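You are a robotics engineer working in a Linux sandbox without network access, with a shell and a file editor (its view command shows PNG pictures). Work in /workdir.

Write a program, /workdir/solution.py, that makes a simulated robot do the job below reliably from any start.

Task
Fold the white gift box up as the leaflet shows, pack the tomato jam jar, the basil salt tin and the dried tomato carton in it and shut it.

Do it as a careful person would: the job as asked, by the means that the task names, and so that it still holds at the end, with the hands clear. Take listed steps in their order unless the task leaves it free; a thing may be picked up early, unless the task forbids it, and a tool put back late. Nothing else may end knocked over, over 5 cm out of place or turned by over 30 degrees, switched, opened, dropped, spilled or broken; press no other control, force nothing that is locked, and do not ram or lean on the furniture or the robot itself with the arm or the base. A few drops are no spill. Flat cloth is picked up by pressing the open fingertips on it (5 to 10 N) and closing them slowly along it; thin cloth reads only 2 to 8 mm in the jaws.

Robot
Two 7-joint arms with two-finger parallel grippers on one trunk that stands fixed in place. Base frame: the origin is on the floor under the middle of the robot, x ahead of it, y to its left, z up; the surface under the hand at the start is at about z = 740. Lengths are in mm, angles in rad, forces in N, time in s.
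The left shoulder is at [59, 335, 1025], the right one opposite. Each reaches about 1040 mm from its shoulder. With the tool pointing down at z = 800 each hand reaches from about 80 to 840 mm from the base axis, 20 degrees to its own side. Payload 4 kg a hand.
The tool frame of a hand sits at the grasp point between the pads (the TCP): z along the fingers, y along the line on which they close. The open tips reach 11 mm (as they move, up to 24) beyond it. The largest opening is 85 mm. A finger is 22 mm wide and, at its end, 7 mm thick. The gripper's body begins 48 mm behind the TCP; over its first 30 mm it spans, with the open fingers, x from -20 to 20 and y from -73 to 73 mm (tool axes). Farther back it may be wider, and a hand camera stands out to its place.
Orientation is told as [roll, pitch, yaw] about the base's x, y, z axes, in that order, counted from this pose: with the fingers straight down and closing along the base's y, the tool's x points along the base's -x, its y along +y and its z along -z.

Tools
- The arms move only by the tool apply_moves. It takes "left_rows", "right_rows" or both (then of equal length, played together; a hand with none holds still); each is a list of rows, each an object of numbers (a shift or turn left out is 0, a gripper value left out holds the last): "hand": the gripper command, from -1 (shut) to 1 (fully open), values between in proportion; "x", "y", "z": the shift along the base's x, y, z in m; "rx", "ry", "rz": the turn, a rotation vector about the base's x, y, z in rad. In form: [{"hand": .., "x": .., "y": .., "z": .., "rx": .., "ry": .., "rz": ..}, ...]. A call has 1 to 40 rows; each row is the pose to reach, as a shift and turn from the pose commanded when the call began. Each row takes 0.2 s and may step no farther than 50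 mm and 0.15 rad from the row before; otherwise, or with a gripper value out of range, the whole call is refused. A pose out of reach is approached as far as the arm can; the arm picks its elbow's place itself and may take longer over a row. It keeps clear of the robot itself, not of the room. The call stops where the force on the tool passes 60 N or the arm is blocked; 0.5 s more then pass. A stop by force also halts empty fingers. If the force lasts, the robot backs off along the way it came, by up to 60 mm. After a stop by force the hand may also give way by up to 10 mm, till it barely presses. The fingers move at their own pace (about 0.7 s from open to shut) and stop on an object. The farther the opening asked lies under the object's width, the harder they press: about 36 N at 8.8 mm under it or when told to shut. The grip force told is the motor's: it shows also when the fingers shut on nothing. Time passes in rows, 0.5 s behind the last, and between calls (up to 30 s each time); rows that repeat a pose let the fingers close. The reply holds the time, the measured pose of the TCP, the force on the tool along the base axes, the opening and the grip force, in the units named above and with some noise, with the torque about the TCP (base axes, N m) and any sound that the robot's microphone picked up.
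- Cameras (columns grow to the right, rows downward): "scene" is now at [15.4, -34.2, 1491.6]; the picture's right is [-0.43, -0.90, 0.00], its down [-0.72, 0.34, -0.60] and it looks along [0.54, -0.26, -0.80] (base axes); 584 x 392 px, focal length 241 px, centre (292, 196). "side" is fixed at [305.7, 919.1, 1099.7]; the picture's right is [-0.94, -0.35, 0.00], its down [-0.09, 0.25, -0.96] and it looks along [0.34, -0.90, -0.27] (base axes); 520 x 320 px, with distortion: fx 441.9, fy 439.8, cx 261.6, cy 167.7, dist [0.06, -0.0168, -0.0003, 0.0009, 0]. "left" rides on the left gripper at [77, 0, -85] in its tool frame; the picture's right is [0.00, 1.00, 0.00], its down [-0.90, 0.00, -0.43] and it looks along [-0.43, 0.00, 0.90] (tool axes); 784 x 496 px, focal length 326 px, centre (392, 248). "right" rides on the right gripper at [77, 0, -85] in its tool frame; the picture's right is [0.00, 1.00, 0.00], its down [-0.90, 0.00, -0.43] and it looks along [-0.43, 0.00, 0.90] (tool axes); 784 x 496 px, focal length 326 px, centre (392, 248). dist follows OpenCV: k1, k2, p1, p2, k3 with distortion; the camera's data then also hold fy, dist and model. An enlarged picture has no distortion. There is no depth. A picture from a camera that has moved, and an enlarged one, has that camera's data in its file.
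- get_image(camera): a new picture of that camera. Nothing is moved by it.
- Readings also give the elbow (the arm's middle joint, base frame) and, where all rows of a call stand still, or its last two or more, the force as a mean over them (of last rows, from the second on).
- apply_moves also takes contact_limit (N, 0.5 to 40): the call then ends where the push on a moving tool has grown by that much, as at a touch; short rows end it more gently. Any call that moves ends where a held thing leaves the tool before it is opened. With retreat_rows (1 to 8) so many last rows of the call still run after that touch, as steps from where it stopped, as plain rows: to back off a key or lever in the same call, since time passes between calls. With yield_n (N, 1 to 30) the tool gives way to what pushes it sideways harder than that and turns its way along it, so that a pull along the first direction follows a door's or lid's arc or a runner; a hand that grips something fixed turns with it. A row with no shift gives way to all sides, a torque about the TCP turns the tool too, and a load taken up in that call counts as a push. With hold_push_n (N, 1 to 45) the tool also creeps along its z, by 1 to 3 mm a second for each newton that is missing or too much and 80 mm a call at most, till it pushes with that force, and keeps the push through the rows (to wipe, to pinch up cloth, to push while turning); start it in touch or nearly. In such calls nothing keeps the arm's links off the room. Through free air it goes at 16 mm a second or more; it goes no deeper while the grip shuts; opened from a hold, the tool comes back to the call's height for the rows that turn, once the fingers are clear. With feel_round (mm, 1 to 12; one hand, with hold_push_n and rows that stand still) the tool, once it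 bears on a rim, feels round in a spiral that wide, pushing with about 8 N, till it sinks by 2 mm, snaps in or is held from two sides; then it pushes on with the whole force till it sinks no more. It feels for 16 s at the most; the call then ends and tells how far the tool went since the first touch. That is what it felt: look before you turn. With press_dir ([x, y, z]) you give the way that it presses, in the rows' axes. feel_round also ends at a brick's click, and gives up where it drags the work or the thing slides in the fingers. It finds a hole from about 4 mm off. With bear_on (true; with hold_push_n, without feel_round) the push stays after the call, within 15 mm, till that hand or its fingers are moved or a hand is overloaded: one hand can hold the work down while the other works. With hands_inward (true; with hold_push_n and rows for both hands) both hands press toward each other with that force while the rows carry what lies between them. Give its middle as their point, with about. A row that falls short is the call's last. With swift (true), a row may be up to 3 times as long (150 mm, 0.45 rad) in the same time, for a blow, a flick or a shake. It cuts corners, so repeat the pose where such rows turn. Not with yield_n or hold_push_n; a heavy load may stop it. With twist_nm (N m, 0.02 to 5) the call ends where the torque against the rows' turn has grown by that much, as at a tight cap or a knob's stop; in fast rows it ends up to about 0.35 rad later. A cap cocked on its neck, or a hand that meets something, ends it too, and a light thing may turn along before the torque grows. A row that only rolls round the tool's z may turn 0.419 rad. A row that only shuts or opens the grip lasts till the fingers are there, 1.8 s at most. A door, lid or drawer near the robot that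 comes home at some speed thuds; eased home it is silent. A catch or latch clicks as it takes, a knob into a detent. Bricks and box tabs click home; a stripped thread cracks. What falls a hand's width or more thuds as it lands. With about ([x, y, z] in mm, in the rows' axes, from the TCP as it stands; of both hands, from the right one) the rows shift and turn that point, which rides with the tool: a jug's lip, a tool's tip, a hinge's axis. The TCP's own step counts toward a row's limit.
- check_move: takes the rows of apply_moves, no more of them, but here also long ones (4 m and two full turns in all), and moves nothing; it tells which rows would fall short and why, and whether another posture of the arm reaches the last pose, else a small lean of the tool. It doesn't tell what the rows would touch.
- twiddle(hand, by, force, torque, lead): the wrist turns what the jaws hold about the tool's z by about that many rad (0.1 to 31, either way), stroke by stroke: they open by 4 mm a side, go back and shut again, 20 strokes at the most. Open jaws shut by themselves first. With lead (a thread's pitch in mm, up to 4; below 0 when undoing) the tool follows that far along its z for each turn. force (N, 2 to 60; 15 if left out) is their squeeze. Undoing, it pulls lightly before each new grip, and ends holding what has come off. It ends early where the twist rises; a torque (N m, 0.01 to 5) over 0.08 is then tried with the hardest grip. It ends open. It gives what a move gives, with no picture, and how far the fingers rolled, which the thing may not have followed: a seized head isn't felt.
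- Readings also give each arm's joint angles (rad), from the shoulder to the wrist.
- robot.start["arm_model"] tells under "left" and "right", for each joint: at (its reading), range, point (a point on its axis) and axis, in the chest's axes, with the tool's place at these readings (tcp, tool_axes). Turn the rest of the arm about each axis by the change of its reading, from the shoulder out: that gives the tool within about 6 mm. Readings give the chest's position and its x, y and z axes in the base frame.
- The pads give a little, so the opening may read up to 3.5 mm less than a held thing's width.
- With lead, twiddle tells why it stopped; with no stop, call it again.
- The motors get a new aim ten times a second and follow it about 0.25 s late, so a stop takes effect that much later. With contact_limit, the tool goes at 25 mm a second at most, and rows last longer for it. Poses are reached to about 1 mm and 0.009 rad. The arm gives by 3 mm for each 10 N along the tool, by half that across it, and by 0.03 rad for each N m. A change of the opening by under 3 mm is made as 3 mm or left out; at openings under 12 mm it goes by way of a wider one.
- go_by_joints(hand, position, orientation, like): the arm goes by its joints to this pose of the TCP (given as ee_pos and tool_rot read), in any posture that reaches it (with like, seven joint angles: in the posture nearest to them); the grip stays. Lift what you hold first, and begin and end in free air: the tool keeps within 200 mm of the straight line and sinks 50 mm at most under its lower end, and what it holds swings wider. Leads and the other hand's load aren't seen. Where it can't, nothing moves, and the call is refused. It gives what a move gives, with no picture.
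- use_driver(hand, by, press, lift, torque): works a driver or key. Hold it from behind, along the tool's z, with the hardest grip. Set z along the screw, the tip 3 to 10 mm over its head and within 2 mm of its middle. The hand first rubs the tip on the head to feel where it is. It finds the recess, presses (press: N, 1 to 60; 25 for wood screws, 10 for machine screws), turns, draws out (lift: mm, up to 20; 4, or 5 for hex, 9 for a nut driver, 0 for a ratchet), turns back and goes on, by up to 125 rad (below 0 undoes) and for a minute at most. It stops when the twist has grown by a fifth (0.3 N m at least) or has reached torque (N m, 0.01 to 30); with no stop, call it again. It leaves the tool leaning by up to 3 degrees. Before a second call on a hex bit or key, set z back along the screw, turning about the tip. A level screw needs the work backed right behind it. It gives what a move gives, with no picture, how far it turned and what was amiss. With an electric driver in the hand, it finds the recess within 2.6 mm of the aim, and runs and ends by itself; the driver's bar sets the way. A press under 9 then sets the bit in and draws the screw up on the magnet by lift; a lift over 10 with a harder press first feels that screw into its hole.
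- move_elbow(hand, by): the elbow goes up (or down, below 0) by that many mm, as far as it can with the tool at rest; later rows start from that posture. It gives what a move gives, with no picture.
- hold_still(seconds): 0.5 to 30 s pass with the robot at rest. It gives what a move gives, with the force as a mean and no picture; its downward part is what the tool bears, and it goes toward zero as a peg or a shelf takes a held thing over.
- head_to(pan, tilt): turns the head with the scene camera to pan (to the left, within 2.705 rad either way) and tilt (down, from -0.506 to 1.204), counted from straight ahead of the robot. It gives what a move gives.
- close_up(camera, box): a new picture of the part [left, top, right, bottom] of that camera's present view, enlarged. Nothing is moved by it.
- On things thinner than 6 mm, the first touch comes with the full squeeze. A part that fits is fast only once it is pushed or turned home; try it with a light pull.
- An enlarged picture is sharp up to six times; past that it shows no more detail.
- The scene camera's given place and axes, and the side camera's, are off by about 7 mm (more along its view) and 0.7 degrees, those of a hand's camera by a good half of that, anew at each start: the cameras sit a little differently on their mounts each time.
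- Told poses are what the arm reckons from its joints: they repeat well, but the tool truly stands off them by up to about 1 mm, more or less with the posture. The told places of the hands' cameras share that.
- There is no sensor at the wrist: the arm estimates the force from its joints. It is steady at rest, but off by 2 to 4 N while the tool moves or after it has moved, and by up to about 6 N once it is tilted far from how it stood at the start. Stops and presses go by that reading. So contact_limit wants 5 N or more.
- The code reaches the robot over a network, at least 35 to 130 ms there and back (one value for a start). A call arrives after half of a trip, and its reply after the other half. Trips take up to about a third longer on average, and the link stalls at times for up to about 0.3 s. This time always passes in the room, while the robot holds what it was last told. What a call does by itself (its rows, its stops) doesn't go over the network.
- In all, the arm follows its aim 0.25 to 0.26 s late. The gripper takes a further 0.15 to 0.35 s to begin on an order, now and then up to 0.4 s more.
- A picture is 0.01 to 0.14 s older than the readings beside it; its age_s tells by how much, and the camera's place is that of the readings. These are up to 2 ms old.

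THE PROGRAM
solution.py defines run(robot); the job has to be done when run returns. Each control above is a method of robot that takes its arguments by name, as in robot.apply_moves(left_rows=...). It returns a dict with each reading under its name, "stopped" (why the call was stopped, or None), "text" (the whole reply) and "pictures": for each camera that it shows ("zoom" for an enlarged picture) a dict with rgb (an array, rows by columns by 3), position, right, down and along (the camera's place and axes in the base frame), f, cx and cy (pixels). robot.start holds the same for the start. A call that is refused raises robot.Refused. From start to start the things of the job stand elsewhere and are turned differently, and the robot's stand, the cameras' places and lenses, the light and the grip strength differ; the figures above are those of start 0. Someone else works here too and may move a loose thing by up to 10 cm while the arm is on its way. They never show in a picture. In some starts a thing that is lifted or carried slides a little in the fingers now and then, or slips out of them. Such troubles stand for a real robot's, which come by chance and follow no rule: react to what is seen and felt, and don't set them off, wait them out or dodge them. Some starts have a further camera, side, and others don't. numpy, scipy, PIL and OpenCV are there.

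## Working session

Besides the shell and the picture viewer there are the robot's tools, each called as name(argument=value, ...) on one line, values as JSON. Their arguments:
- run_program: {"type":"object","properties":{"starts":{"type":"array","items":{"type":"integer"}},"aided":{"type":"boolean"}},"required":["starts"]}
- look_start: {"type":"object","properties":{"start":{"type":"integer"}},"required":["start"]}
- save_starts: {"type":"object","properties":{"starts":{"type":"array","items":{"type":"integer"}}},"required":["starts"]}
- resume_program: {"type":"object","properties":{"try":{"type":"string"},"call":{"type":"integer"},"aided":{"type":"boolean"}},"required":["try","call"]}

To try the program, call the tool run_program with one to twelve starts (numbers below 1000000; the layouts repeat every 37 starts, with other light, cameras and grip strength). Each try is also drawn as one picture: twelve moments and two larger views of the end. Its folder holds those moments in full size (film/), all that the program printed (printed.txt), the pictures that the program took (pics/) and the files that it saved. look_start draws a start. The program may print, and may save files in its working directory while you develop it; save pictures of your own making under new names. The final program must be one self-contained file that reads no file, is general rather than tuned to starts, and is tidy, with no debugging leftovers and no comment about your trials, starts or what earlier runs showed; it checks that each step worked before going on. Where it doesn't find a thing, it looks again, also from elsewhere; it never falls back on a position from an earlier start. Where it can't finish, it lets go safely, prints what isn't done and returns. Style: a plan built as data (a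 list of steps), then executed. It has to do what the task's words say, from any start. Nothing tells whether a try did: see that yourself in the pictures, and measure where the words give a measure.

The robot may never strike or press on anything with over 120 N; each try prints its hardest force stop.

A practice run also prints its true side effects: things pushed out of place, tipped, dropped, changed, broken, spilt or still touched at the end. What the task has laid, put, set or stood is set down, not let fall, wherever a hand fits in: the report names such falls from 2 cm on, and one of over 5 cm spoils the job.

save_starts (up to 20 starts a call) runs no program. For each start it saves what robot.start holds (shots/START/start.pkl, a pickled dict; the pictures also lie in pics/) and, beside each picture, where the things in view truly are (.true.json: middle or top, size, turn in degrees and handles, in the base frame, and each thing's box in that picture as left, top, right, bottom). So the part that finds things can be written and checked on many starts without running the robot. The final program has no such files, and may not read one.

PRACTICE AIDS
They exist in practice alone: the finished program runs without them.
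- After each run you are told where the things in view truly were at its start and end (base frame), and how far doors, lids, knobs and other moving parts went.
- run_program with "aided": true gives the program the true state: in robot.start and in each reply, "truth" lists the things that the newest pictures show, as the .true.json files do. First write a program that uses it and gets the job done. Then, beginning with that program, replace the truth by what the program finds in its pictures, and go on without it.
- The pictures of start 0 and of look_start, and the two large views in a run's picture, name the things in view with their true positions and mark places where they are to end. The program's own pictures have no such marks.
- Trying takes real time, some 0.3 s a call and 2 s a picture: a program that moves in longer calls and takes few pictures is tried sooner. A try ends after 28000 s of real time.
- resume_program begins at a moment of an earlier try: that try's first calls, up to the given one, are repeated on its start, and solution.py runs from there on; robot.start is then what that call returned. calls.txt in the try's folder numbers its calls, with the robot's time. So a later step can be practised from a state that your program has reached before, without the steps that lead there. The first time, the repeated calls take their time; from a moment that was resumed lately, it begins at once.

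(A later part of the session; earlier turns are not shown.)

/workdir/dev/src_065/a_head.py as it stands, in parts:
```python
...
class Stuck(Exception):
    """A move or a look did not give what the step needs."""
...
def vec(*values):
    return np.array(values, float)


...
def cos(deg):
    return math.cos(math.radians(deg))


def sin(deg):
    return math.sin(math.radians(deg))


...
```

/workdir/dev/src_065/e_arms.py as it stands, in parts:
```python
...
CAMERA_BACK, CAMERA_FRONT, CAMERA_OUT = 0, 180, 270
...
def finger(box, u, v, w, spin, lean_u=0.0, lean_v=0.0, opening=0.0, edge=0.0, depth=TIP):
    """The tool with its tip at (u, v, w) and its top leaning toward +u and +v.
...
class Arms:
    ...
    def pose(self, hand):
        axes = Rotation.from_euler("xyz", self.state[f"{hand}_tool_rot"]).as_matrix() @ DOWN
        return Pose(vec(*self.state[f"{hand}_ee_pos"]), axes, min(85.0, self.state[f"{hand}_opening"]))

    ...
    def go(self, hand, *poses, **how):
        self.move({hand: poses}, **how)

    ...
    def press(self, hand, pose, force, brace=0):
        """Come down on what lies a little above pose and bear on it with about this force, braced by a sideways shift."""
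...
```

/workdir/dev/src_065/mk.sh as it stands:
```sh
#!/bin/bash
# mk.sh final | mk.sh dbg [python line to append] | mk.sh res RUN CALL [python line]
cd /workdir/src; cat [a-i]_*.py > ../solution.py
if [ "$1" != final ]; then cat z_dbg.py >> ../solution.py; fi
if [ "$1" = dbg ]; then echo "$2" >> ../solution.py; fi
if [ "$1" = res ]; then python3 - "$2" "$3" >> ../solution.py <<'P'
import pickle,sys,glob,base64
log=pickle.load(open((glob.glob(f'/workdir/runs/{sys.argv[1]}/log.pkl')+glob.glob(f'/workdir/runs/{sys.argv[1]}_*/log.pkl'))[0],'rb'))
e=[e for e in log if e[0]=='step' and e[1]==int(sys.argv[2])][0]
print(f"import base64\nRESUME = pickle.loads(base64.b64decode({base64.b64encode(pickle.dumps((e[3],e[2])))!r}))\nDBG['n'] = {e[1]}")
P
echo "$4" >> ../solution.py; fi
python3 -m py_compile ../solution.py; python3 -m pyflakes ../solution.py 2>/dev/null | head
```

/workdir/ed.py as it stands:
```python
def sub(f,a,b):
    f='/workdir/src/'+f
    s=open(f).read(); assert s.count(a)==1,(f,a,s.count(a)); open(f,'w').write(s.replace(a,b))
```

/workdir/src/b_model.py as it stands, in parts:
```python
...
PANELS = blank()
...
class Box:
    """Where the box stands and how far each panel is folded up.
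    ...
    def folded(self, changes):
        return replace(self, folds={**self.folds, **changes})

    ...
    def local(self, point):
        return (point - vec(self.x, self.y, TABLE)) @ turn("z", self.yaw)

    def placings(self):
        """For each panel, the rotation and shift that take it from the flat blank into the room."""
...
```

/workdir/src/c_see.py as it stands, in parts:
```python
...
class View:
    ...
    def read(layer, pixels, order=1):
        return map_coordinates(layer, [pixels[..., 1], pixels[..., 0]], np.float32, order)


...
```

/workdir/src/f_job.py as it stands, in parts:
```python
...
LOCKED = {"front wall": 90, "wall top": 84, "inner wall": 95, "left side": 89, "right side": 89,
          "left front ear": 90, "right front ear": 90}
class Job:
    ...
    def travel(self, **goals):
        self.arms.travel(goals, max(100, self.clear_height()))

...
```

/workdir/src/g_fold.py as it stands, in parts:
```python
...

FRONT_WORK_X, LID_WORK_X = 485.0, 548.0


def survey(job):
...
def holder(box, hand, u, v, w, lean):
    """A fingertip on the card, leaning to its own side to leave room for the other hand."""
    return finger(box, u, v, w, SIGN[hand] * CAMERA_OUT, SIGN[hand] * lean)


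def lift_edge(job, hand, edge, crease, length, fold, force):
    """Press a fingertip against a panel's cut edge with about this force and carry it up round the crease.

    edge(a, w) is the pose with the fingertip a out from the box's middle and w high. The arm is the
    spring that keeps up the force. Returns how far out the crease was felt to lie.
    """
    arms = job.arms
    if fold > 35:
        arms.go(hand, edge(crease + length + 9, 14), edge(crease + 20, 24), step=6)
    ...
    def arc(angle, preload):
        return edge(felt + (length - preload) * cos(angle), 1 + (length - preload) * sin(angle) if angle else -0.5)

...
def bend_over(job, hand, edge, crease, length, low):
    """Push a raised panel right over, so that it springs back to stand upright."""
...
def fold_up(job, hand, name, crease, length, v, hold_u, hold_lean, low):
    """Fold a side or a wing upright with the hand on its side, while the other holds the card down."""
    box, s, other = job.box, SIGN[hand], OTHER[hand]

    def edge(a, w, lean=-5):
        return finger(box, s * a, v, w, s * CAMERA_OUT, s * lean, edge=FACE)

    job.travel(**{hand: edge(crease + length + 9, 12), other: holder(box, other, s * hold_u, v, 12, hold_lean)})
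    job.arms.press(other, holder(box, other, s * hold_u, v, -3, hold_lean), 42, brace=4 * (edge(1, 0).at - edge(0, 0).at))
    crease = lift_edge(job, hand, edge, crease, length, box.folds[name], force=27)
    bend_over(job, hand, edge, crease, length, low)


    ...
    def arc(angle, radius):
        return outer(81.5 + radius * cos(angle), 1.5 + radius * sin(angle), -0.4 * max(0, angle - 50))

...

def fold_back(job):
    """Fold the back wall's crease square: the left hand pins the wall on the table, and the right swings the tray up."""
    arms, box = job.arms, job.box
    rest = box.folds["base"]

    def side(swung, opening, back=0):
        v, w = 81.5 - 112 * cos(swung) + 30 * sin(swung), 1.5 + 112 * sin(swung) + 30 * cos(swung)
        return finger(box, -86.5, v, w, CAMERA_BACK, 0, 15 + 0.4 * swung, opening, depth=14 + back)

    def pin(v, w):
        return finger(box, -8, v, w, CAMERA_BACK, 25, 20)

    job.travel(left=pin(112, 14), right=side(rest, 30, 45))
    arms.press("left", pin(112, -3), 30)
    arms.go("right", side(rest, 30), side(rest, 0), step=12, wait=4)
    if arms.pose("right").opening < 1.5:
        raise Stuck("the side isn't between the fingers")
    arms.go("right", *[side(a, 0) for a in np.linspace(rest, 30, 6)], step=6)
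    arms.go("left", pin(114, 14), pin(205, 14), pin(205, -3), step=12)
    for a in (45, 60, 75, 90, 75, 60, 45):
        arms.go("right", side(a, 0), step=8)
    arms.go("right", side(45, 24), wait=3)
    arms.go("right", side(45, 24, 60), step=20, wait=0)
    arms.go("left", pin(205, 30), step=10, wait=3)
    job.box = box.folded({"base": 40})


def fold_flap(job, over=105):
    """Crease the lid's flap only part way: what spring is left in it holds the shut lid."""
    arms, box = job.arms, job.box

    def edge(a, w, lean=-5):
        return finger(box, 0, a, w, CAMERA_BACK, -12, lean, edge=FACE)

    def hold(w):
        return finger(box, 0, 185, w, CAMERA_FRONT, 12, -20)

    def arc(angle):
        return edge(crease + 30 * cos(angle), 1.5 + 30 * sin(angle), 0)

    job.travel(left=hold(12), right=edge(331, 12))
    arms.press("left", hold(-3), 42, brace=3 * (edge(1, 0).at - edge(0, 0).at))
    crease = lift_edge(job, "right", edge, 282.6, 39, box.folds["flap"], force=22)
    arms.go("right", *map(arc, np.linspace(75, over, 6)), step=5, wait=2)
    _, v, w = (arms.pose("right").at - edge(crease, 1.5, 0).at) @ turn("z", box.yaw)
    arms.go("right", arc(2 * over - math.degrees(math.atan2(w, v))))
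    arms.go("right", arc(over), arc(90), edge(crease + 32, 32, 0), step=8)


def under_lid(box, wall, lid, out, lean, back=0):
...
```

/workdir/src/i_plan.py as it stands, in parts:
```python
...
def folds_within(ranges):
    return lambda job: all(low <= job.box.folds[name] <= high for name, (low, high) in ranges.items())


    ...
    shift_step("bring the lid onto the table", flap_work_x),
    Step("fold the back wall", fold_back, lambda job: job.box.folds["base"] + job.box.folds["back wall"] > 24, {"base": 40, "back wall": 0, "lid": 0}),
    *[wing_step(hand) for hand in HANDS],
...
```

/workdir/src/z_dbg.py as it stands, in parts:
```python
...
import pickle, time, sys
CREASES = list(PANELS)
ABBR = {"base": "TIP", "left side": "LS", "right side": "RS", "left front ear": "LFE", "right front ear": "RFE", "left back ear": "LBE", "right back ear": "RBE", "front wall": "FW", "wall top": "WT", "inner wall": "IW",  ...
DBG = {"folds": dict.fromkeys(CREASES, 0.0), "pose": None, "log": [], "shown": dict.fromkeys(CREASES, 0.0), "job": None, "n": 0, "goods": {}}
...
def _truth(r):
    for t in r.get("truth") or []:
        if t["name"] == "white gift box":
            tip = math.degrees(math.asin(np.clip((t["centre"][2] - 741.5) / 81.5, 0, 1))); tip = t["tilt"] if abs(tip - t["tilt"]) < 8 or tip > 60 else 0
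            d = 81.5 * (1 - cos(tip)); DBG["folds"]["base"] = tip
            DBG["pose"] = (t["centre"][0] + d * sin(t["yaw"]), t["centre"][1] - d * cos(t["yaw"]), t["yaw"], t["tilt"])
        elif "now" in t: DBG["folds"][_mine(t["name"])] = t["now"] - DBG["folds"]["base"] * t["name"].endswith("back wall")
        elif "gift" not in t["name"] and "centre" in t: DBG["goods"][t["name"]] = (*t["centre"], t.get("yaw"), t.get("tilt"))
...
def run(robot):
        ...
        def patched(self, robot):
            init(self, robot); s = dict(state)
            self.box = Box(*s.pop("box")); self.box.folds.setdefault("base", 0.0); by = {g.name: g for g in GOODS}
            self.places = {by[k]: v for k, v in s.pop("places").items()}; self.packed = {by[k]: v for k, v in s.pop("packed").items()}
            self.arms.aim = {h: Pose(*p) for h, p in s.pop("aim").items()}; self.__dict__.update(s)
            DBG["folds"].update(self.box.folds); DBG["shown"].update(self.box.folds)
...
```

```bash
cd /workdir; cut -c1-230 runs/066_start95222/moves.txt | head -24
```

```text
== fold the back wall
151 t=345.2 fold_back:992 L[-7.6,112.1,13.3] e0.8 f[0,3,2] R[-86.2,-21.2,65.4] e0.4 f[1,1,0] o30.0/0 elb-134 box669,172,90,0 WT=86 IW=94 LBE=90 RBE=91
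152 t=346.6 press:594 L[-7.4,111.6,6.5] e9.5 f[5,6,25] R[-86.2,-20.7,65.0] e0.9 f[1,0,-1] o30.0/0 elb-135 box670,172,90,0
153 t=347.7 press:600 L[-7.4,111.6,6.5] e12.5 f[6,7,30] R[-86.1,-20.6,65.3] e0.9 f[1,0,-1] o30.0/0 elb-135 box670,172,90,0
154 t=351.3 fold_back:994 L[-7.6,111.3,6.5] e12.5 f[6,6,30] R[-86.0,-32.3,22.4] e1.1 f[4,1,0] o2.8/16 elb-130 box670,171,90,0
155 t=355.3 fold_back:997 L[-7.7,111.5,7.1] e13.1 f[7,6,32] R[-86.4,-8.4,77.3] e4.0 f[4,-5,-1] o2.8/16 elb-127 box670,171,90,28 TIP=28 BW=-7 LID=7
156 t=358.5 fold_back:998 L[-6.8,205.3,6.6] e9.7 f[4,5,25] R[-86.3,-4.3,75.1] e0.9 f[3,0,0] o3.2/16 elb-128 box664,171,90,26 TIP=26
157 t=360.2 fold_back:1000 L[-6.8,205.3,6.6] e9.7 f[4,5,25] R[-86.4,13.4,97.4] e5.7 f[4,-8,2] o2.8/16 elb-114 box646,171,90,38 TIP=0 BW=26 LID=13
158 t=361.8 fold_back:1000 L[-6.8,205.3,6.6] e9.7 f[4,5,25] R[-86.4,42.1,108.5] e3.9 f[4,-4,0] o3.2/17 elb-88 box665,171,90,56 TIP=56 BW=-6 LID=6
159 t=363.5 fold_back:1000 L[-6.8,205.3,6.6] e9.7 f[4,5,25] R[-86.3,71.9,113.6] e3.8 f[4,-4,2] o2.8/17 elb-57 box665,171,90,72 TIP=72 BW=-3 LID=3
160 t=365.1 fold_back:1000 L[-6.8,205.3,6.6] e9.7 f[4,5,25] R[-86.3,101.7,110.1] e3.3 f[3,-4,0] o3.2/17 elb-21 box664,171,90,87 TIP=87 BW=0 LID=0
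161 t=366.7 fold_back:1000 L[-6.8,205.3,6.6] e9.7 f[4,5,25] R[-86.3,76.3,111.0] e1.9 f[3,3,0] o2.8/16 elb-62 box665,171,90,74 TIP=74
162 t=368.4 fold_back:1000 L[-6.8,205.3,6.6] e9.7 f[4,5,25] R[-86.4,47.3,104.8] e2.1 f[5,2,0] o2.8/16 elb-92 box664,171,90,58 TIP=58
163 t=370.2 fold_back:1000 L[-6.8,205.3,6.6] e9.7 f[4,5,25] R[-86.4,20.9,91.6] e3.0 f[3,2,-1] o3.2/16 elb-114 box665,171,90,43 TIP=43
164 t=372.8 fold_back:1001 L[-6.8,205.2,6.6] e9.7 f[4,5,25] R[-86.7,18.0,93.3] e0.3 f[1,0,0] o24.0/0 elb-114 box664,171,90,29 TIP=29
165 t=374.0 fold_back:1002 L[-6.8,205.2,6.6] e9.7 f[4,5,25] R[-86.0,51.1,143.6] e0.5 f[2,0,-1] o24.0/0 elb-130 box664,171,90,29
166 t=376.0 fold_back:1003 L[-7.3,204.7,29.5] e0.8 f[3,2,2] R[-86.1,50.7,142.9] e1.0 f[1,0,-1] o24.0/0 elb-130 box665,171,90,18 TIP=18 BW=10
168 t=386.9 views_of_box:680 L[133.8,156.2,188.2] e0.0 f[1,2,2] R[-176.3,140.6,187.9] e0.0 f[1,1,-1] elb-152 box666,171,90,0 TIP=0 BW=26 left hand out of reach, approached as far as the arm can: row 2 (row 2: joint 6, 7 at its end
169 t=387.9 back_off:643 L[133.8,156.4,188.3] e0.2 f[2,2,2] R[-176.1,140.8,188.4] e0.6 f[1,1,-1] elb-153 box666,171,90,0
170 t=389.0 back_off:643 L[133.8,156.4,188.3] e0.2 f[2,2,2] R[-176.1,140.8,188.3] e0.5 f[1,1,-1] elb-153 box666,171,90,0
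171 t=390.2 back_off:643 L[139.9,158.6,207.5] e0.0 f[0,-1,-1] R[-182.4,142.2,217.5] e0.0 f[2,1,-1] elb-162 box666,171,90,0 left hand out of reach, approached as far as the arm can: row 3 (row 3: joint 6, 7 at its end (1 is at the 
172 t=391.2 views_of_box:680 L[139.8,160.6,205.9] e0.0 f[2,0,2] R[-156.5,159.1,209.8] e0.0 f[4,0,-1] elb-152 box666,171,90,0 left hand out of reach, approached as far as the arm can: row 1 (row 1: joint 6, 7 at its end (1 is at th
173 t=392.2 back_off:643 L[139.8,160.6,206.1] e0.2 f[2,0,2] R[-156.6,158.9,209.9] e0.4 f[4,0,-1] elb-152 box666,171,90,0
174 t=393.3 back_off:643 L[139.8,160.6,206.1] e0.2 f[2,0,2] R[-156.6,159.0,209.9] e0.3 f[4,0,-1] elb-152 box666,171,90,0
```

View /workdir/runs/066_start95222/film.png

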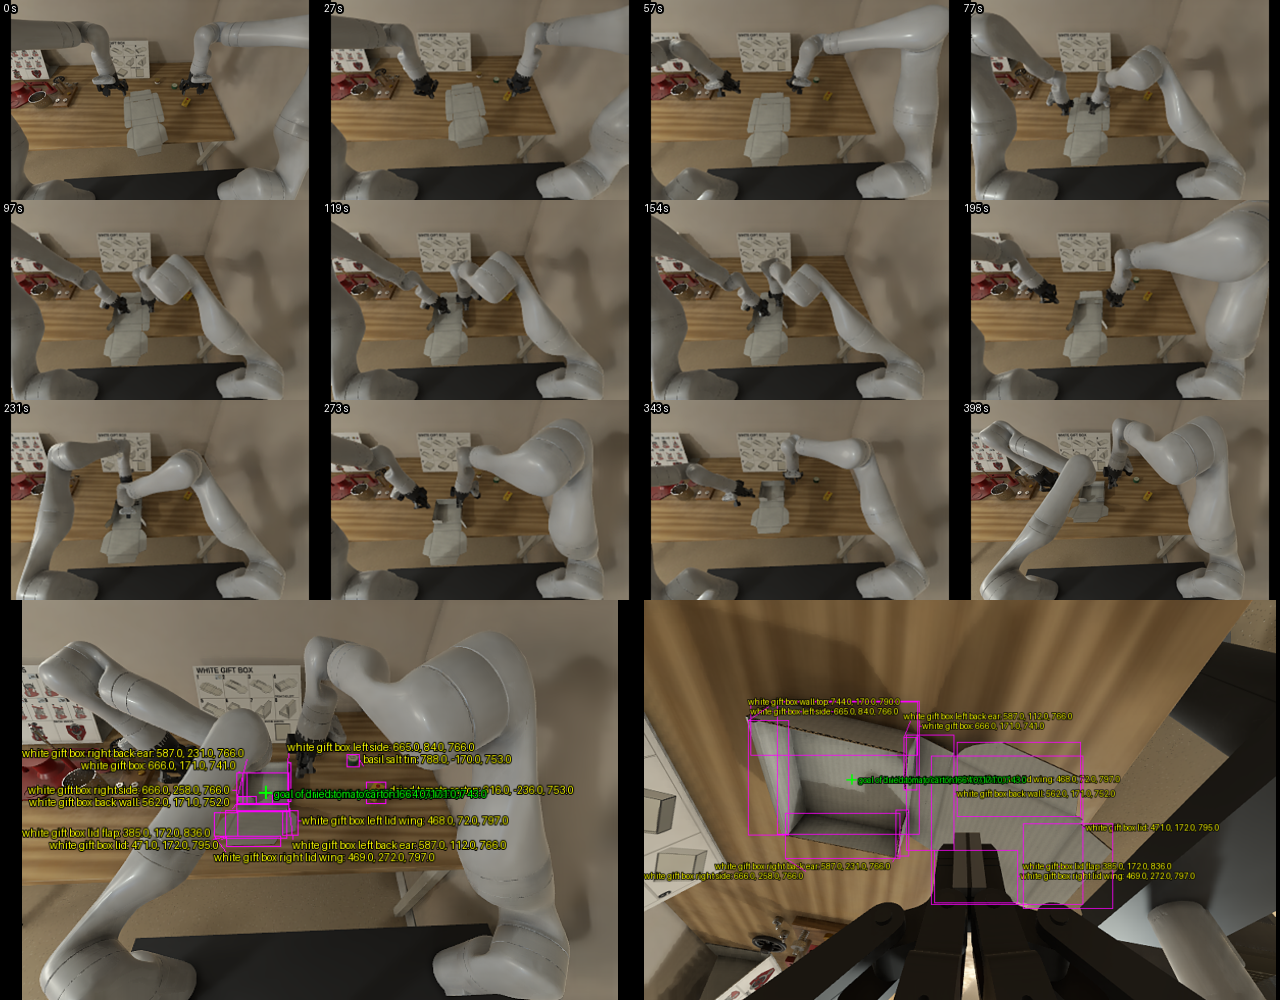

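```bash
cd /workdir; grep -h "d up the back wall" runs/06[045]_*/steps.txt | grep -o "BW=[0-9]*" | sort | uniq -c; python3 - <<'E'
from tl import *
def com(box):
    P=box.placings(); m=0; c=0
    for n,p in PANELS.items():
        M=cv2.moments(p.corners[:,:2].astype(np.float32)); a=M['m00']; q=vec(M['m10']/a,M['m01']/a,1.5)
        r,t=P[n]; m+=a; c=c+a*(r@q+t)
    return box.local(c/m)
b=Box(0,0,0).folded({**LOCKED,"left back ear":90,"right back ear":90})
for extra in ({}, {"left wing":92,"right wing":92},{"left wing":92,"right wing":92,"flap":52}):
    print([ (a,round(com(b.folded({**extra,"base":a}))[1]-81.5,1)) for a in (20,26,29,35,40,45,50)], round(com(b.folded({**extra,"back wall":28}))[1]-81.5,1))
E
```

```text
     12 BW=36
     13 BW=37
      5 BW=38
      2 BW=39
[(20, np.float64(-4.5)), (26, np.float64(-1.2)), (29, np.float64(0.6)), (35, np.float64(4.7)), (40, np.float64(8.5)), (45, np.float64(12.6)), (50, np.float64(16.9))] -16.8
[(20, np.float64(-4.5)), (26, np.float64(-1.2)), (29, np.float64(0.6)), (35, np.float64(4.7)), (40, np.float64(8.5)), (45, np.float64(12.6)), (50, np.float64(16.9))] -17.5
[(20, np.float64(-4.9)), (26, np.float64(-1.6)), (29, np.float64(0.3)), (35, np.float64(4.4)), (40, np.float64(8.2)), (45, np.float64(12.2)), (50, np.float64(16.6))] -18.1
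```

```bash
cd /workdir; cp dev/src_065/{b_model,c_see,f_job}.py src/; PYTHONPATH=/workdir python3 - <<'E'
from ed import sub
sub('z_dbg.py','CREASES = list(PANELS)\nABBR = {"base": "TIP", ','ABBR = {')
sub('z_dbg.py','self.box.folds.setdefault("base", 0.0); ','')
sub('z_dbg.py','''            tip = math.degrees(math.asin(np.clip((t["centre"][2] - 741.5) / 81.5, 0, 1))); tip = t["tilt"] if abs(tip - t["tilt"]) < 8 or tip > 60 else 0
            d = 81.5 * (1 - cos(tip)); DBG["folds"]["base"] = tip
''','''            d = 81.5 * (1 - cos(t["tilt"]))
''')
sub('z_dbg.py',''' - DBG["folds"]["base"] * t["name"].endswith("back wall")''','')
s=open('/workdir/src/g_fold.py').read()
a=s.index('def fold_back(job):'); b=s.index('def fold_flap(')
new='''def fold_back(job):
    """Fold the back wall square to the base: the left hand pins it on the table while the right swings the tray up."""
    arms, box = job.arms, job.box
    rest = box.folds["back wall"]

    def side(swung, opening, back=0):
        radius, lean = np.interp(swung, (30, 50), (112, 108)), np.interp(swung, (30, 60, 90), (15, 45, 50))
        v, w = 81.5 - radius * cos(swung) + 30 * sin(swung), 1.5 + radius * sin(swung) + 30 * cos(swung)
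        return finger(box, -86.5, v, w, CAMERA_BACK, 0, lean, opening, depth=14 + back)

    def pin(v, w):
        return finger(box, -8, v, w, CAMERA_OUT, 20, np.interp(v, (112, 205), (15, 0)))

    job.travel(left=pin(112, 12 + rest / 2), right=side(rest, 30, 45))
    arms.press("left", pin(112, -3), 32)
    arms.go("right", side(rest, 30), side(rest, 0), step=12, wait=4)
    if arms.pose("right").opening < 1.5:
        raise Stuck("the side isn't between the fingers")
    arms.go("right", *[side(a, 0) for a in np.linspace(rest, 32, 6)], step=6)
    arms.go("left", pin(114, 14), pin(205, 14), pin(205, -3), step=12)
    for a in (45, 60, 75, 92, 75, 60, 45, 32, 20):
        arms.go("right", side(a, 0), step=8)
    job.box = box.folded({"back wall": 20})
    arms.go("right", side(20, 24), wait=3)
    arms.go("right", side(20, 24, 55), step=20, wait=0)
    arms.go("left", *way_down(job.box, pin, 205)[::-1], step=6)


'''
s=s[:a]+new+s[b:]
open('/workdir/src/g_fold.py','w').write(s)
sub('g_fold.py','''def lift_edge(''','''def way_down(box, hold, v):
    """The poses hold(v, w) down to just above the card. A raised lid is rocked onto the table that way, and let up gently."""
    return [hold(81.5 + (v - 81.5) * cos(a), 12 + (v - 81.5) * sin(a)) for a in np.linspace(box.folds["back wall"], 0, 4)]


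def lift_edge(''')
sub('g_fold.py','''    job.travel(**{hand: edge(crease + length + 9, 12), other: holder(box, other, s * hold_u, v, 12, hold_lean)})
    job.arms.press(other, holder(box, other, s * hold_u, v, -3, hold_lean), 42, brace=4 * (edge(1, 0).at - edge(0, 0).at))
    crease = lift_edge(job, hand, edge, crease, length, box.folds[name], force=27)
    bend_over(job, hand, edge, crease, length, low)
''','''    hold = partial(holder, box, other, s * hold_u, lean=hold_lean)
    down = way_down(box, hold, v)
    job.travel(**{hand: edge(crease + length + 9 + box.folds["back wall"], 12), other: down[0]})
    job.arms.go(other, *down, step=8, wait=0)
    job.arms.press(other, hold(v, -3), 42, brace=4 * (edge(1, 0).at - edge(0, 0).at))
    crease = lift_edge(job, hand, edge, crease, length, box.folds[name], force=27)
    bend_over(job, hand, edge, crease, length, low)
    job.arms.go(other, *down[::-1], step=6, wait=0)
''')
sub('g_fold.py','''    def hold(w):
        return finger(box, 0, 185, w, CAMERA_FRONT, 12, -20)
''','''    def hold(v, w):
        return finger(box, 0, v, w, CAMERA_FRONT, 12, -20)
''')
sub('g_fold.py','''    job.travel(left=hold(12), right=edge(331, 12))
    arms.press("left", hold(-3), 42,''','''    down = way_down(box, hold, 185)
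    job.travel(left=down[0], right=edge(340, 12))
    arms.go("left", *down, step=8, wait=0)
    arms.press("left", hold(185, -3), 42,''')
sub('g_fold.py','''    arms.go("right", arc(over), arc(90), edge(crease + 32, 32, 0), step=8)
''','''    arms.go("right", arc(over), arc(90), edge(crease + 32, 32, 0), step=8)
    arms.go("left", *down[::-1], step=6, wait=0)
''')
sub('i_plan.py','''lambda job: job.box.folds["base"] + job.box.folds["back wall"] > 24, {"base": 40, "back wall": 0, "lid": 0}),''','''folds_within({"back wall": (14, 95)}), {"back wall": 21, "lid": 0}),''')
E
cd src; ./mk.sh res 065_start95222 149 'OVERRIDE=False'
```

```text
(no output)
```

resume_program(try="runs/065_start95222", call=149, aided=true)

```text
start 95222: the program ran to its end; ended at 775 s after 221 calls; force stops 0; side effects: none; picture: runs/067_start95222/film.png
truly, at the start (base frame, mm): white gift box middle [580.0, 83.0, 741.0], turned 98.0 degrees; tomato jam jar middle [849.0, -31.0, 759.0], turned 105.0 degrees; white gift box inside top [578.0, 82.0, 743.0], turned 98.0 degrees; basil salt tin middle [788.0, -170.0, 753.0], turned -85.0 degrees; dried tomato carton middle [616.0, -236.0, 753.0], turned 145.0 degrees; white gift box right back ear middle [460.0, 177.0, 741.0], turned to 0.0 degrees (shut 90.0, open 0.0); white gift box right side middle [564.0, 192.0, 741.0], turned to 0.0 degrees (shut 90.0, open 0.0); white gift box back wall middle [476.0, 67.0, 741.0], turned to -0.0 degrees (shut 90.0, open 0.0); white gift box right lid wing middle [358.0, 152.0, 741.0], turned to 0.0 degrees (shut 90.0, open 0.0); white gift box left back ear middle [492.0, -42.0, 741.0], turned to 0.0 degrees (shut 90.0, open 0.0); white gift box right front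 ear middle [670.0, 208.0, 741.0], turned to -0.0 degrees (shut 90.0, open 0.0); white gift box left lid wing middle [388.0, -47.0, 741.0], turned to 0.0 degrees (shut 90.0, open 0.0); white gift box left side middle [596.0, -27.0, 741.0], turned to 0.0 degrees (shut 90.0, open 0.0); white gift box lid middle [376.0, 53.0, 741.0], turned to -0.0 degrees (shut 90.0, open 0.0); white gift box front wall middle [685.0, 98.0, 741.0], turned to -0.0 degrees (shut 90.0, open 0.0); white gift box wall top middle [712.0, 102.0, 741.0], turned to -0.0 degrees (shut 90.0, open 0.0)
truly, at the end (base frame, mm): white gift box middle [549.0, 172.0, 741.0], turned 90.0 degrees; tomato jam jar middle [565.0, 209.0, 762.0], turned 155.0 degrees; white gift box inside top [548.0, 172.0, 743.0], turned 90.0 degrees; basil salt tin middle [565.0, 137.0, 756.0], turned -28.0 degrees; dried tomato carton middle [501.0, 172.0, 756.0], turned -90.0 degrees; white gift box left lid wing middle [546.0, 90.0, 769.0], turned to 92.8 degrees (shut 90.0, open 0.0); white gift box right lid wing middle [544.0, 253.0, 769.0], turned to 92.8 degrees (shut 90.0, open 0.0); white gift box left side middle [550.0, 85.0, 766.0], turned to 89.6 degrees (shut 90.0, open 0.0); white gift box right side middle [549.0, 258.0, 766.0], turned to 89.4 degrees (shut 90.0, open 0.0); white gift box lid middle [542.0, 172.0, 788.0], turned to 93.9 degrees (shut 90.0, open 0.0); white gift box left back ear middle [471.0, 111.0, 766.0], turned to 89.8 degrees (shut 90.0, open 0.0); white gift box right back ear middle [471.0, 231.0, 766.0], turned to 89.8 degrees (shut 90.0, open 0.0); white gift box wall top middle [628.0, 172.0, 790.0], turned to 84.1 degrees (shut 90.0, open 0.0); white gift box lid flap middle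 [620.0, 172.0, 766.0], turned to 85.8 degrees (shut 90.0, open 0.0); white gift box inner wall middle [624.0, 172.0, 767.0], turned to 95.0 degrees (shut 90.0, open 0.0); white gift box back wall middle [467.0, 171.0, 766.0], turned to 87.5 degrees (shut 90.0, open 0.0)
truly, parts that move: white gift box right back ear turns from 90 (shut) to 0 (open) degrees: 0 at the start, 0 to 90.3 on the way, 89.8 at the end; white gift box right side turns from 90 (shut) to 0 (open) degrees: 0 at the start, 0 to 89.4 on the way, 89.4 at the end; white gift box back wall turns from 90 (shut) to 0 (open) degrees: -0 at the start, -0 to 90.5 on the way, 87.5 at the end; white gift box right lid wing turns from 90 (shut) to 0 (open) degrees: 0 at the start, 0 to 172 on the way, 92.8 at the end; white gift box left back ear turns from 90 (shut) to 0 (open) degrees: 0 at the start, 0 to 90.9 on the way, 89.8 at the end; white gift box right front ear turns from 90 (shut) to 0 (open) degrees: -0 at the start, -0 to 89.6 on the way, 89.6 at the end; white gift box left lid wing turns from 90 (shut) to 0 (open) degrees: 0 at the start, 0 to 172 on the way, 92.8 at the end; white gift box left side turns from 90 (shut) to 0 (open) degrees: 0 at the start, 0 to 89.6 on the way, 89.6 at the end
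The box is folded, packed and shut.
```

```bash
cd /workdir; cat runs/067_start95222/steps.txt; sed -n '1,/== bring the tray near/p' runs/067_start95222/moves.txt | cut -c1-200 | grep -v "lift_edge"
```

```text
172 t=392 fold the back wall x1  look 667,170,89.3 BW=22 LID=-1 err -1.2,-1.1,-0.7 ag356/386
190 t=432 ease the left wing x1  look 668,170,89.2 LW=94 err -1.1,-1.7,-0.8 ag333/404
208 t=468 ase the right wing x1  look 668,171,89.3 RW=96 err -0.6,-1.2,-0.7 ag350/418
229 t=516 crease the flap x1  look 672,170,89.0 FL=63 err -1.4,-1.6,-1.0 FL:63!54 ag330/417
243 t=541 ring the tray near x1  look 547,170,90.0  err -1.5,-1.5,-0.0 FL:60!54 ag318/404
273 t=592 the tomato jam jar x1  look 547,170,90.0  err -1.2,-1.6,-0.0 FL:60!54 ag320/404
310 t=655 the basil salt tin x1  look 547,171,90.0  err -1.3,-1.5,-0.0 FL:61!54 ag327/404
340 t=704 ried tomato carton x1  look 547,170,89.9  err -1.2,-1.7,-0.1 FL:62!54 ag297/407
370 t=775 shut the lid x1  look 549,169,90.2 BW=87 LID=93 FL=43 err 0.2,-2.7,0.2 FL:43!86 ag276/459
== fold the back wall
151 t=345.0 fold_back:1001 L[-7.8,111.9,11.7] e0.3 f[3,1,2] R[-86.8,-20.8,65.1] e0.6 f[1,0,0] o30.0/0 elb-135 box669,172,90,0 WT=86 IW=94 LBE=90 RBE=91
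152 t=346.5 press:593 L[-7.9,111.7,6.2] e9.2 f[3,6,23] R[-86.7,-20.3,65.4] e1.1 f[1,1,0] o30.0/0 elb-135 box670,172,90,0
153 t=347.7 press:599 L[-7.9,111.6,6.1] e14.0 f[3,8,31] R[-86.7,-20.2,65.4] e1.2 f[1,1,0] o30.0/0 elb-135 box670,172,90,0
154 t=351.9 fold_back:1003 L[-8.0,111.2,6.1] e14.1 f[4,6,30] R[-86.1,-32.1,21.5] e1.0 f[5,2,0] o2.8/16 elb-130 box670,171,90,0
155 t=355.7 fold_back:1006 L[-8.0,110.7,6.0] e14.0 f[3,6,30] R[-86.8,-3.5,76.8] e3.2 f[4,-3,-3] o2.8/16 elb-141 box671,170,90,31 BW=31
156 t=359.0 fold_back:1007 L[-7.4,205.9,5.9] e9.0 f[4,5,25] R[-86.9,-0.6,76.5] e0.7 f[1,-1,3] o3.2/17 elb-140 box667,170,89,30 BW=29 LID=2
157 t=360.8 fold_back:1009 L[-7.4,205.9,5.9] e9.0 f[4,5,25] R[-86.9,17.3,93.7] e4.0 f[3,-7,1] o3.2/16 elb-122 box667,171,89,43 BW=40
158 t=362.4 fold_back:1009 L[-7.4,205.9,5.9] e9.0 f[4,5,25] R[-86.6,43.1,106.2] e4.4 f[6,-6,3] o3.2/16 elb-57 box667,170,89,58 BW=58 LID=0
159 t=364.0 fold_back:1009 L[-7.4,205.9,5.9] e9.0 f[4,5,25] R[-86.6,72.3,111.6] e5.1 f[5,-3,6] o3.2/16 elb-42 box667,170,89,73 BW=73
160 t=365.9 fold_back:1009 L[-7.4,205.9,5.9] e9.0 f[4,5,25] R[-86.4,105.6,108.1] e6.1 f[5,-1,8] o2.8/16 elb-24 box668,170,89,91 BW=90
161 t=367.7 fold_back:1009 L[-7.4,205.9,5.9] e9.0 f[4,5,25] R[-86.6,76.6,109.3] e2.9 f[2,4,5] o2.8/16 elb-47 box668,170,89,76 BW=76
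162 t=369.4 fold_back:1009 L[-7.4,205.9,5.9] e9.0 f[4,5,25] R[-86.6,48.1,103.3] e1.6 f[4,3,2] o3.2/16 elb-62 box667,170,89,60 BW=60
163 t=371.0 fold_back:1009 L[-7.4,205.9,5.9] e9.0 f[4,5,25] R[-86.9,22.6,90.5] e1.8 f[3,3,0] o3.2/15 elb-124 box667,171,89,45 BW=45
164 t=372.7 fold_back:1009 L[-7.5,205.8,5.9] e9.0 f[4,5,25] R[-86.8,2.7,73.0] e4.2 f[3,5,-2] o3.2/16 elb-140 box668,170,89,31 BW=31
165 t=374.3 fold_back:1009 L[-7.5,205.3,6.0] e9.1 f[4,4,24] R[-86.2,-11.2,55.6] e5.1 f[2,7,0] o3.2/16 elb-136 box667,171,90,19 BW=19
166 t=376.8 fold_back:1011 L[-7.5,205.2,6.0] e9.1 f[4,5,25] R[-86.5,-11.7,55.4] e4.9 f[1,1,0] o24.0/0 elb-137 box667,171,90,19
167 t=378.1 fold_back:1012 L[-7.5,205.2,6.0] e9.1 f[4,5,25] R[-87.2,-1.6,111.0] e0.8 f[3,2,-1] o24.0/0 elb-141 box667,171,90,19
168 t=381.3 fold_back:1013 L[-7.3,197.4,54.3] e0.7 f[1,0,3] R[-87.2,-2.4,110.6] e1.2 f[3,2,-2] o24.0/0 elb-141 box668,171,90,0 BW=21
170 t=392.1 views_of_box:679 L[80.6,68.2,149.6] e0.8 f[0,1,2] R[-80.5,67.6,148.6] e1.5 f[0,1,0] elb-112 box668,171,90,0
  look 667,170,89.3 BW=22 LID=-1 err -1.2,-1.1,-0.7 ag356/386
== crease the left wing
173 t=399.4 fold_up:860 L[164.2,215.3,12.3] e1.2 f[0,2,1] R[7.3,205.0,60.4] e1.2 f[3,1,-2] elb-69 box668,171,90,0
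174 t=402.6 fold_up:861 L[164.2,215.2,12.4] e1.2 f[0,2,1] R[7.4,215.0,11.3] e0.9 f[3,1,-1] elb-58 box667,171,90,19
175 t=404.1 press:593 L[164.0,215.3,12.7] e1.0 f[0,2,1] R[8.3,215.5,6.9] e10.0 f[-3,6,14] elb-57 box668,171,90,22
176 t=405.9 press:599 L[164.0,215.6,13.0] e1.1 f[0,2,1] R[9.4,214.7,6.7] e27.9 f[-17,14,43] elb-55 box668,172,90,22
185 t=420.9 bend_over:847 L[69.2,214.1,5.3] e12.4 f[14,6,28] R[9.3,214.5,6.8] e27.9 f[-21,16,42] elb-62 box668,172,90,22 LW=172
186 t=424.7 bend_over:848 L[114.4,214.8,31.6] e0.9 f[1,1,3] R[9.4,214.3,6.6] e27.8 f[-17,14,43] elb-55 box669,172,90,22 LW=93
187 t=428.6 fold_up:865 L[114.5,214.4,30.9] e1.1 f[1,1,3] R[7.9,205.2,61.3] e0.3 f[1,3,-1] elb-69 box669,172,90,0
188 t=432.4 views_of_box:679 L[80.0,67.6,150.2] e0.3 f[1,0,0] R[-80.1,66.0,149.8] e0.3 f[1,1,-2] elb-114 box669,172,90,0
  look 668,170,89.2 LW=94 err -1.1,-1.7,-0.8 ag333/404
== crease the right wing
191 t=436.5 fold_up:860 L[-7.2,204.9,63.1] e1.2 f[0,0,2] R[-164.3,215.4,12.1] e1.0 f[1,2,0] elb-47 box669,172,90,0
192 t=438.9 fold_up:861 L[-7.4,215.4,11.4] e1.0 f[1,0,3] R[-164.1,215.6,12.5] e0.8 f[1,2,0] elb-47 box669,172,90,20
193 t=440.3 press:593 L[-7.4,215.4,5.8] e8.9 f[3,4,23] R[-164.4,215.8,12.7] e0.9 f[1,2,0] elb-47 box668,172,90,23 BW=23
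194 t=441.8 press:599 L[-7.5,215.4,5.6] e19.2 f[11,9,46] R[-164.4,215.5,13.4] e0.7 f[1,2,0] elb-47 box668,172,90,23
203 t=456.9 bend_over:847 L[-7.4,215.0,5.9] e19.5 f[15,11,46] R[-66.8,213.3,6.2] e12.9 f[-14,6,20] elb-29 box668,172,90,23 RW=172
204 t=460.7 bend_over:848 L[-7.3,215.0,5.8] e19.4 f[11,10,46] R[-112.1,215.5,30.5] e1.0 f[2,0,0] elb-48 box668,172,90,23 RW=93
205 t=464.1 fold_up:865 L[-7.2,204.1,64.3] e0.9 f[0,1,0] R[-112.0,214.6,30.5] e0.8 f[2,0,0] elb-48 box669,172,90,0
206 t=468.1 views_of_box:679 L[80.3,69.2,150.1] e0.5 f[1,2,1] R[-80.2,67.2,149.2] e0.9 f[2,0,0] elb-112 box669,172,90,0
  look 668,171,89.3 RW=96 err -0.6,-1.2,-0.7 ag350/418
== crease the flap
210 t=480.9 fold_flap:1030 L[0.9,177.0,53.2] e1.1 f[-1,1,1] R[-0.5,351.0,12.2] e0.9 f[2,1,1] elb-130 box669,172,90,0
211 t=482.8 fold_flap:1031 L[0.4,185.4,11.4] e0.8 f[-1,1,3] R[-0.5,350.9,12.5] e0.6 f[2,1,1] elb-130 box669,172,90,20
212 t=484.2 press:593 L[0.4,185.0,6.0] e9.1 f[2,6,21] R[-0.6,351.7,12.5] e1.0 f[2,1,1] elb-130 box669,172,90,24
213 t=485.7 press:599 L[0.4,185.0,5.7] e20.3 f[4,7,43] R[-0.6,351.8,12.7] e1.1 f[2,1,1] elb-130 box669,172,90,24
222 t=499.1 fold_flap:1034 L[-0.3,179.9,5.8] e21.7 f[2,0,39] R[1.8,279.2,40.3] e10.1 f[0,1,12] elb-144 box674,172,90,24 FL=103
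223 t=500.1 fold_flap:1036 L[-0.3,179.9,5.8] e21.7 f[2,0,39] R[2.0,278.6,40.5] e10.5 f[0,0,12] elb-144 box674,172,90,24
224 t=502.1 fold_flap:1037 L[-0.2,179.9,5.8] e21.7 f[1,0,40] R[-0.6,322.2,31.8] e1.0 f[2,2,0] elb-132 box674,172,90,24 FL=54
225 t=505.6 fold_flap:1038 L[0.8,176.3,53.0] e0.9 f[-1,0,2] R[-0.6,321.7,31.7] e0.7 f[2,2,0] elb-132 box673,172,90,0
227 t=516.3 views_of_box:679 L[80.5,69.4,150.0] e0.7 f[0,-1,2] R[-80.4,67.4,149.7] e0.3 f[2,2,0] elb-110 box673,172,90,0
  look 672,170,89.0 FL=63 err -1.4,-1.6,-1.0 FL:63!54 ag330/417
== bring the tray near
```

```bash
cd /workdir; PYTHONPATH=/workdir python3 - <<'E'
from ed import sub
sub('g_fold.py','''    for a in (45, 60, 75, 92, 75, 60, 45, 32, 20):
        arms.go("right", side(a, 0), step=8)
    job.box = box.folded({"back wall": 20})
    arms.go("right", side(20, 24), wait=3)
    arms.go("right", side(20, 24, 55), step=20, wait=0)
''','''    arms.go("right", *[side(a, 0) for a in range(42, 93, 10)], step=7, wait=2)
    arms.go("right", *[side(a, 0) for a in np.linspace(80, BACK_REST, 7)], step=8)
    job.box = box.folded({"back wall": BACK_REST})
    arms.go("right", side(BACK_REST, 24), wait=3)
    arms.go("right", side(BACK_REST, 24, 55), step=20, wait=0)
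''')
sub('g_fold.py','''    """Fold the back wall square to the base: the left hand pins it on the table while the right swings the tray up."""
''','''    """Fold the back wall square to the base: the left hand pins it on the table while the right swings the tray up.

    The fold can't stay so until the lid is shut. It is eased back far enough for the box to rest on its base.
    """
''')
sub('g_fold.py','FRONT_WORK_X, LID_WORK_X = 485.0, 548.0\n','FRONT_WORK_X, LID_WORK_X = 485.0, 548.0\nBACK_REST = 16.0\n')
sub('i_plan.py','''folds_within({"back wall": (14, 95)}), {"back wall": 21, "lid": 0}),''','''folds_within({"back wall": (11, 95)}), {"back wall": BACK_REST, "lid": 0}),''')
E
cd src; ./mk.sh dbg 'OVERRIDE=False'; python3 -c "print([37*k+l for k,l in zip(range(20,32),(0,1,2,4,7,9,11,13,16,19,21,25))])"
```

```text
[740, 778, 816, 855, 895, 934, 973, 1012, 1052, 1092, 1131, 1172]
```

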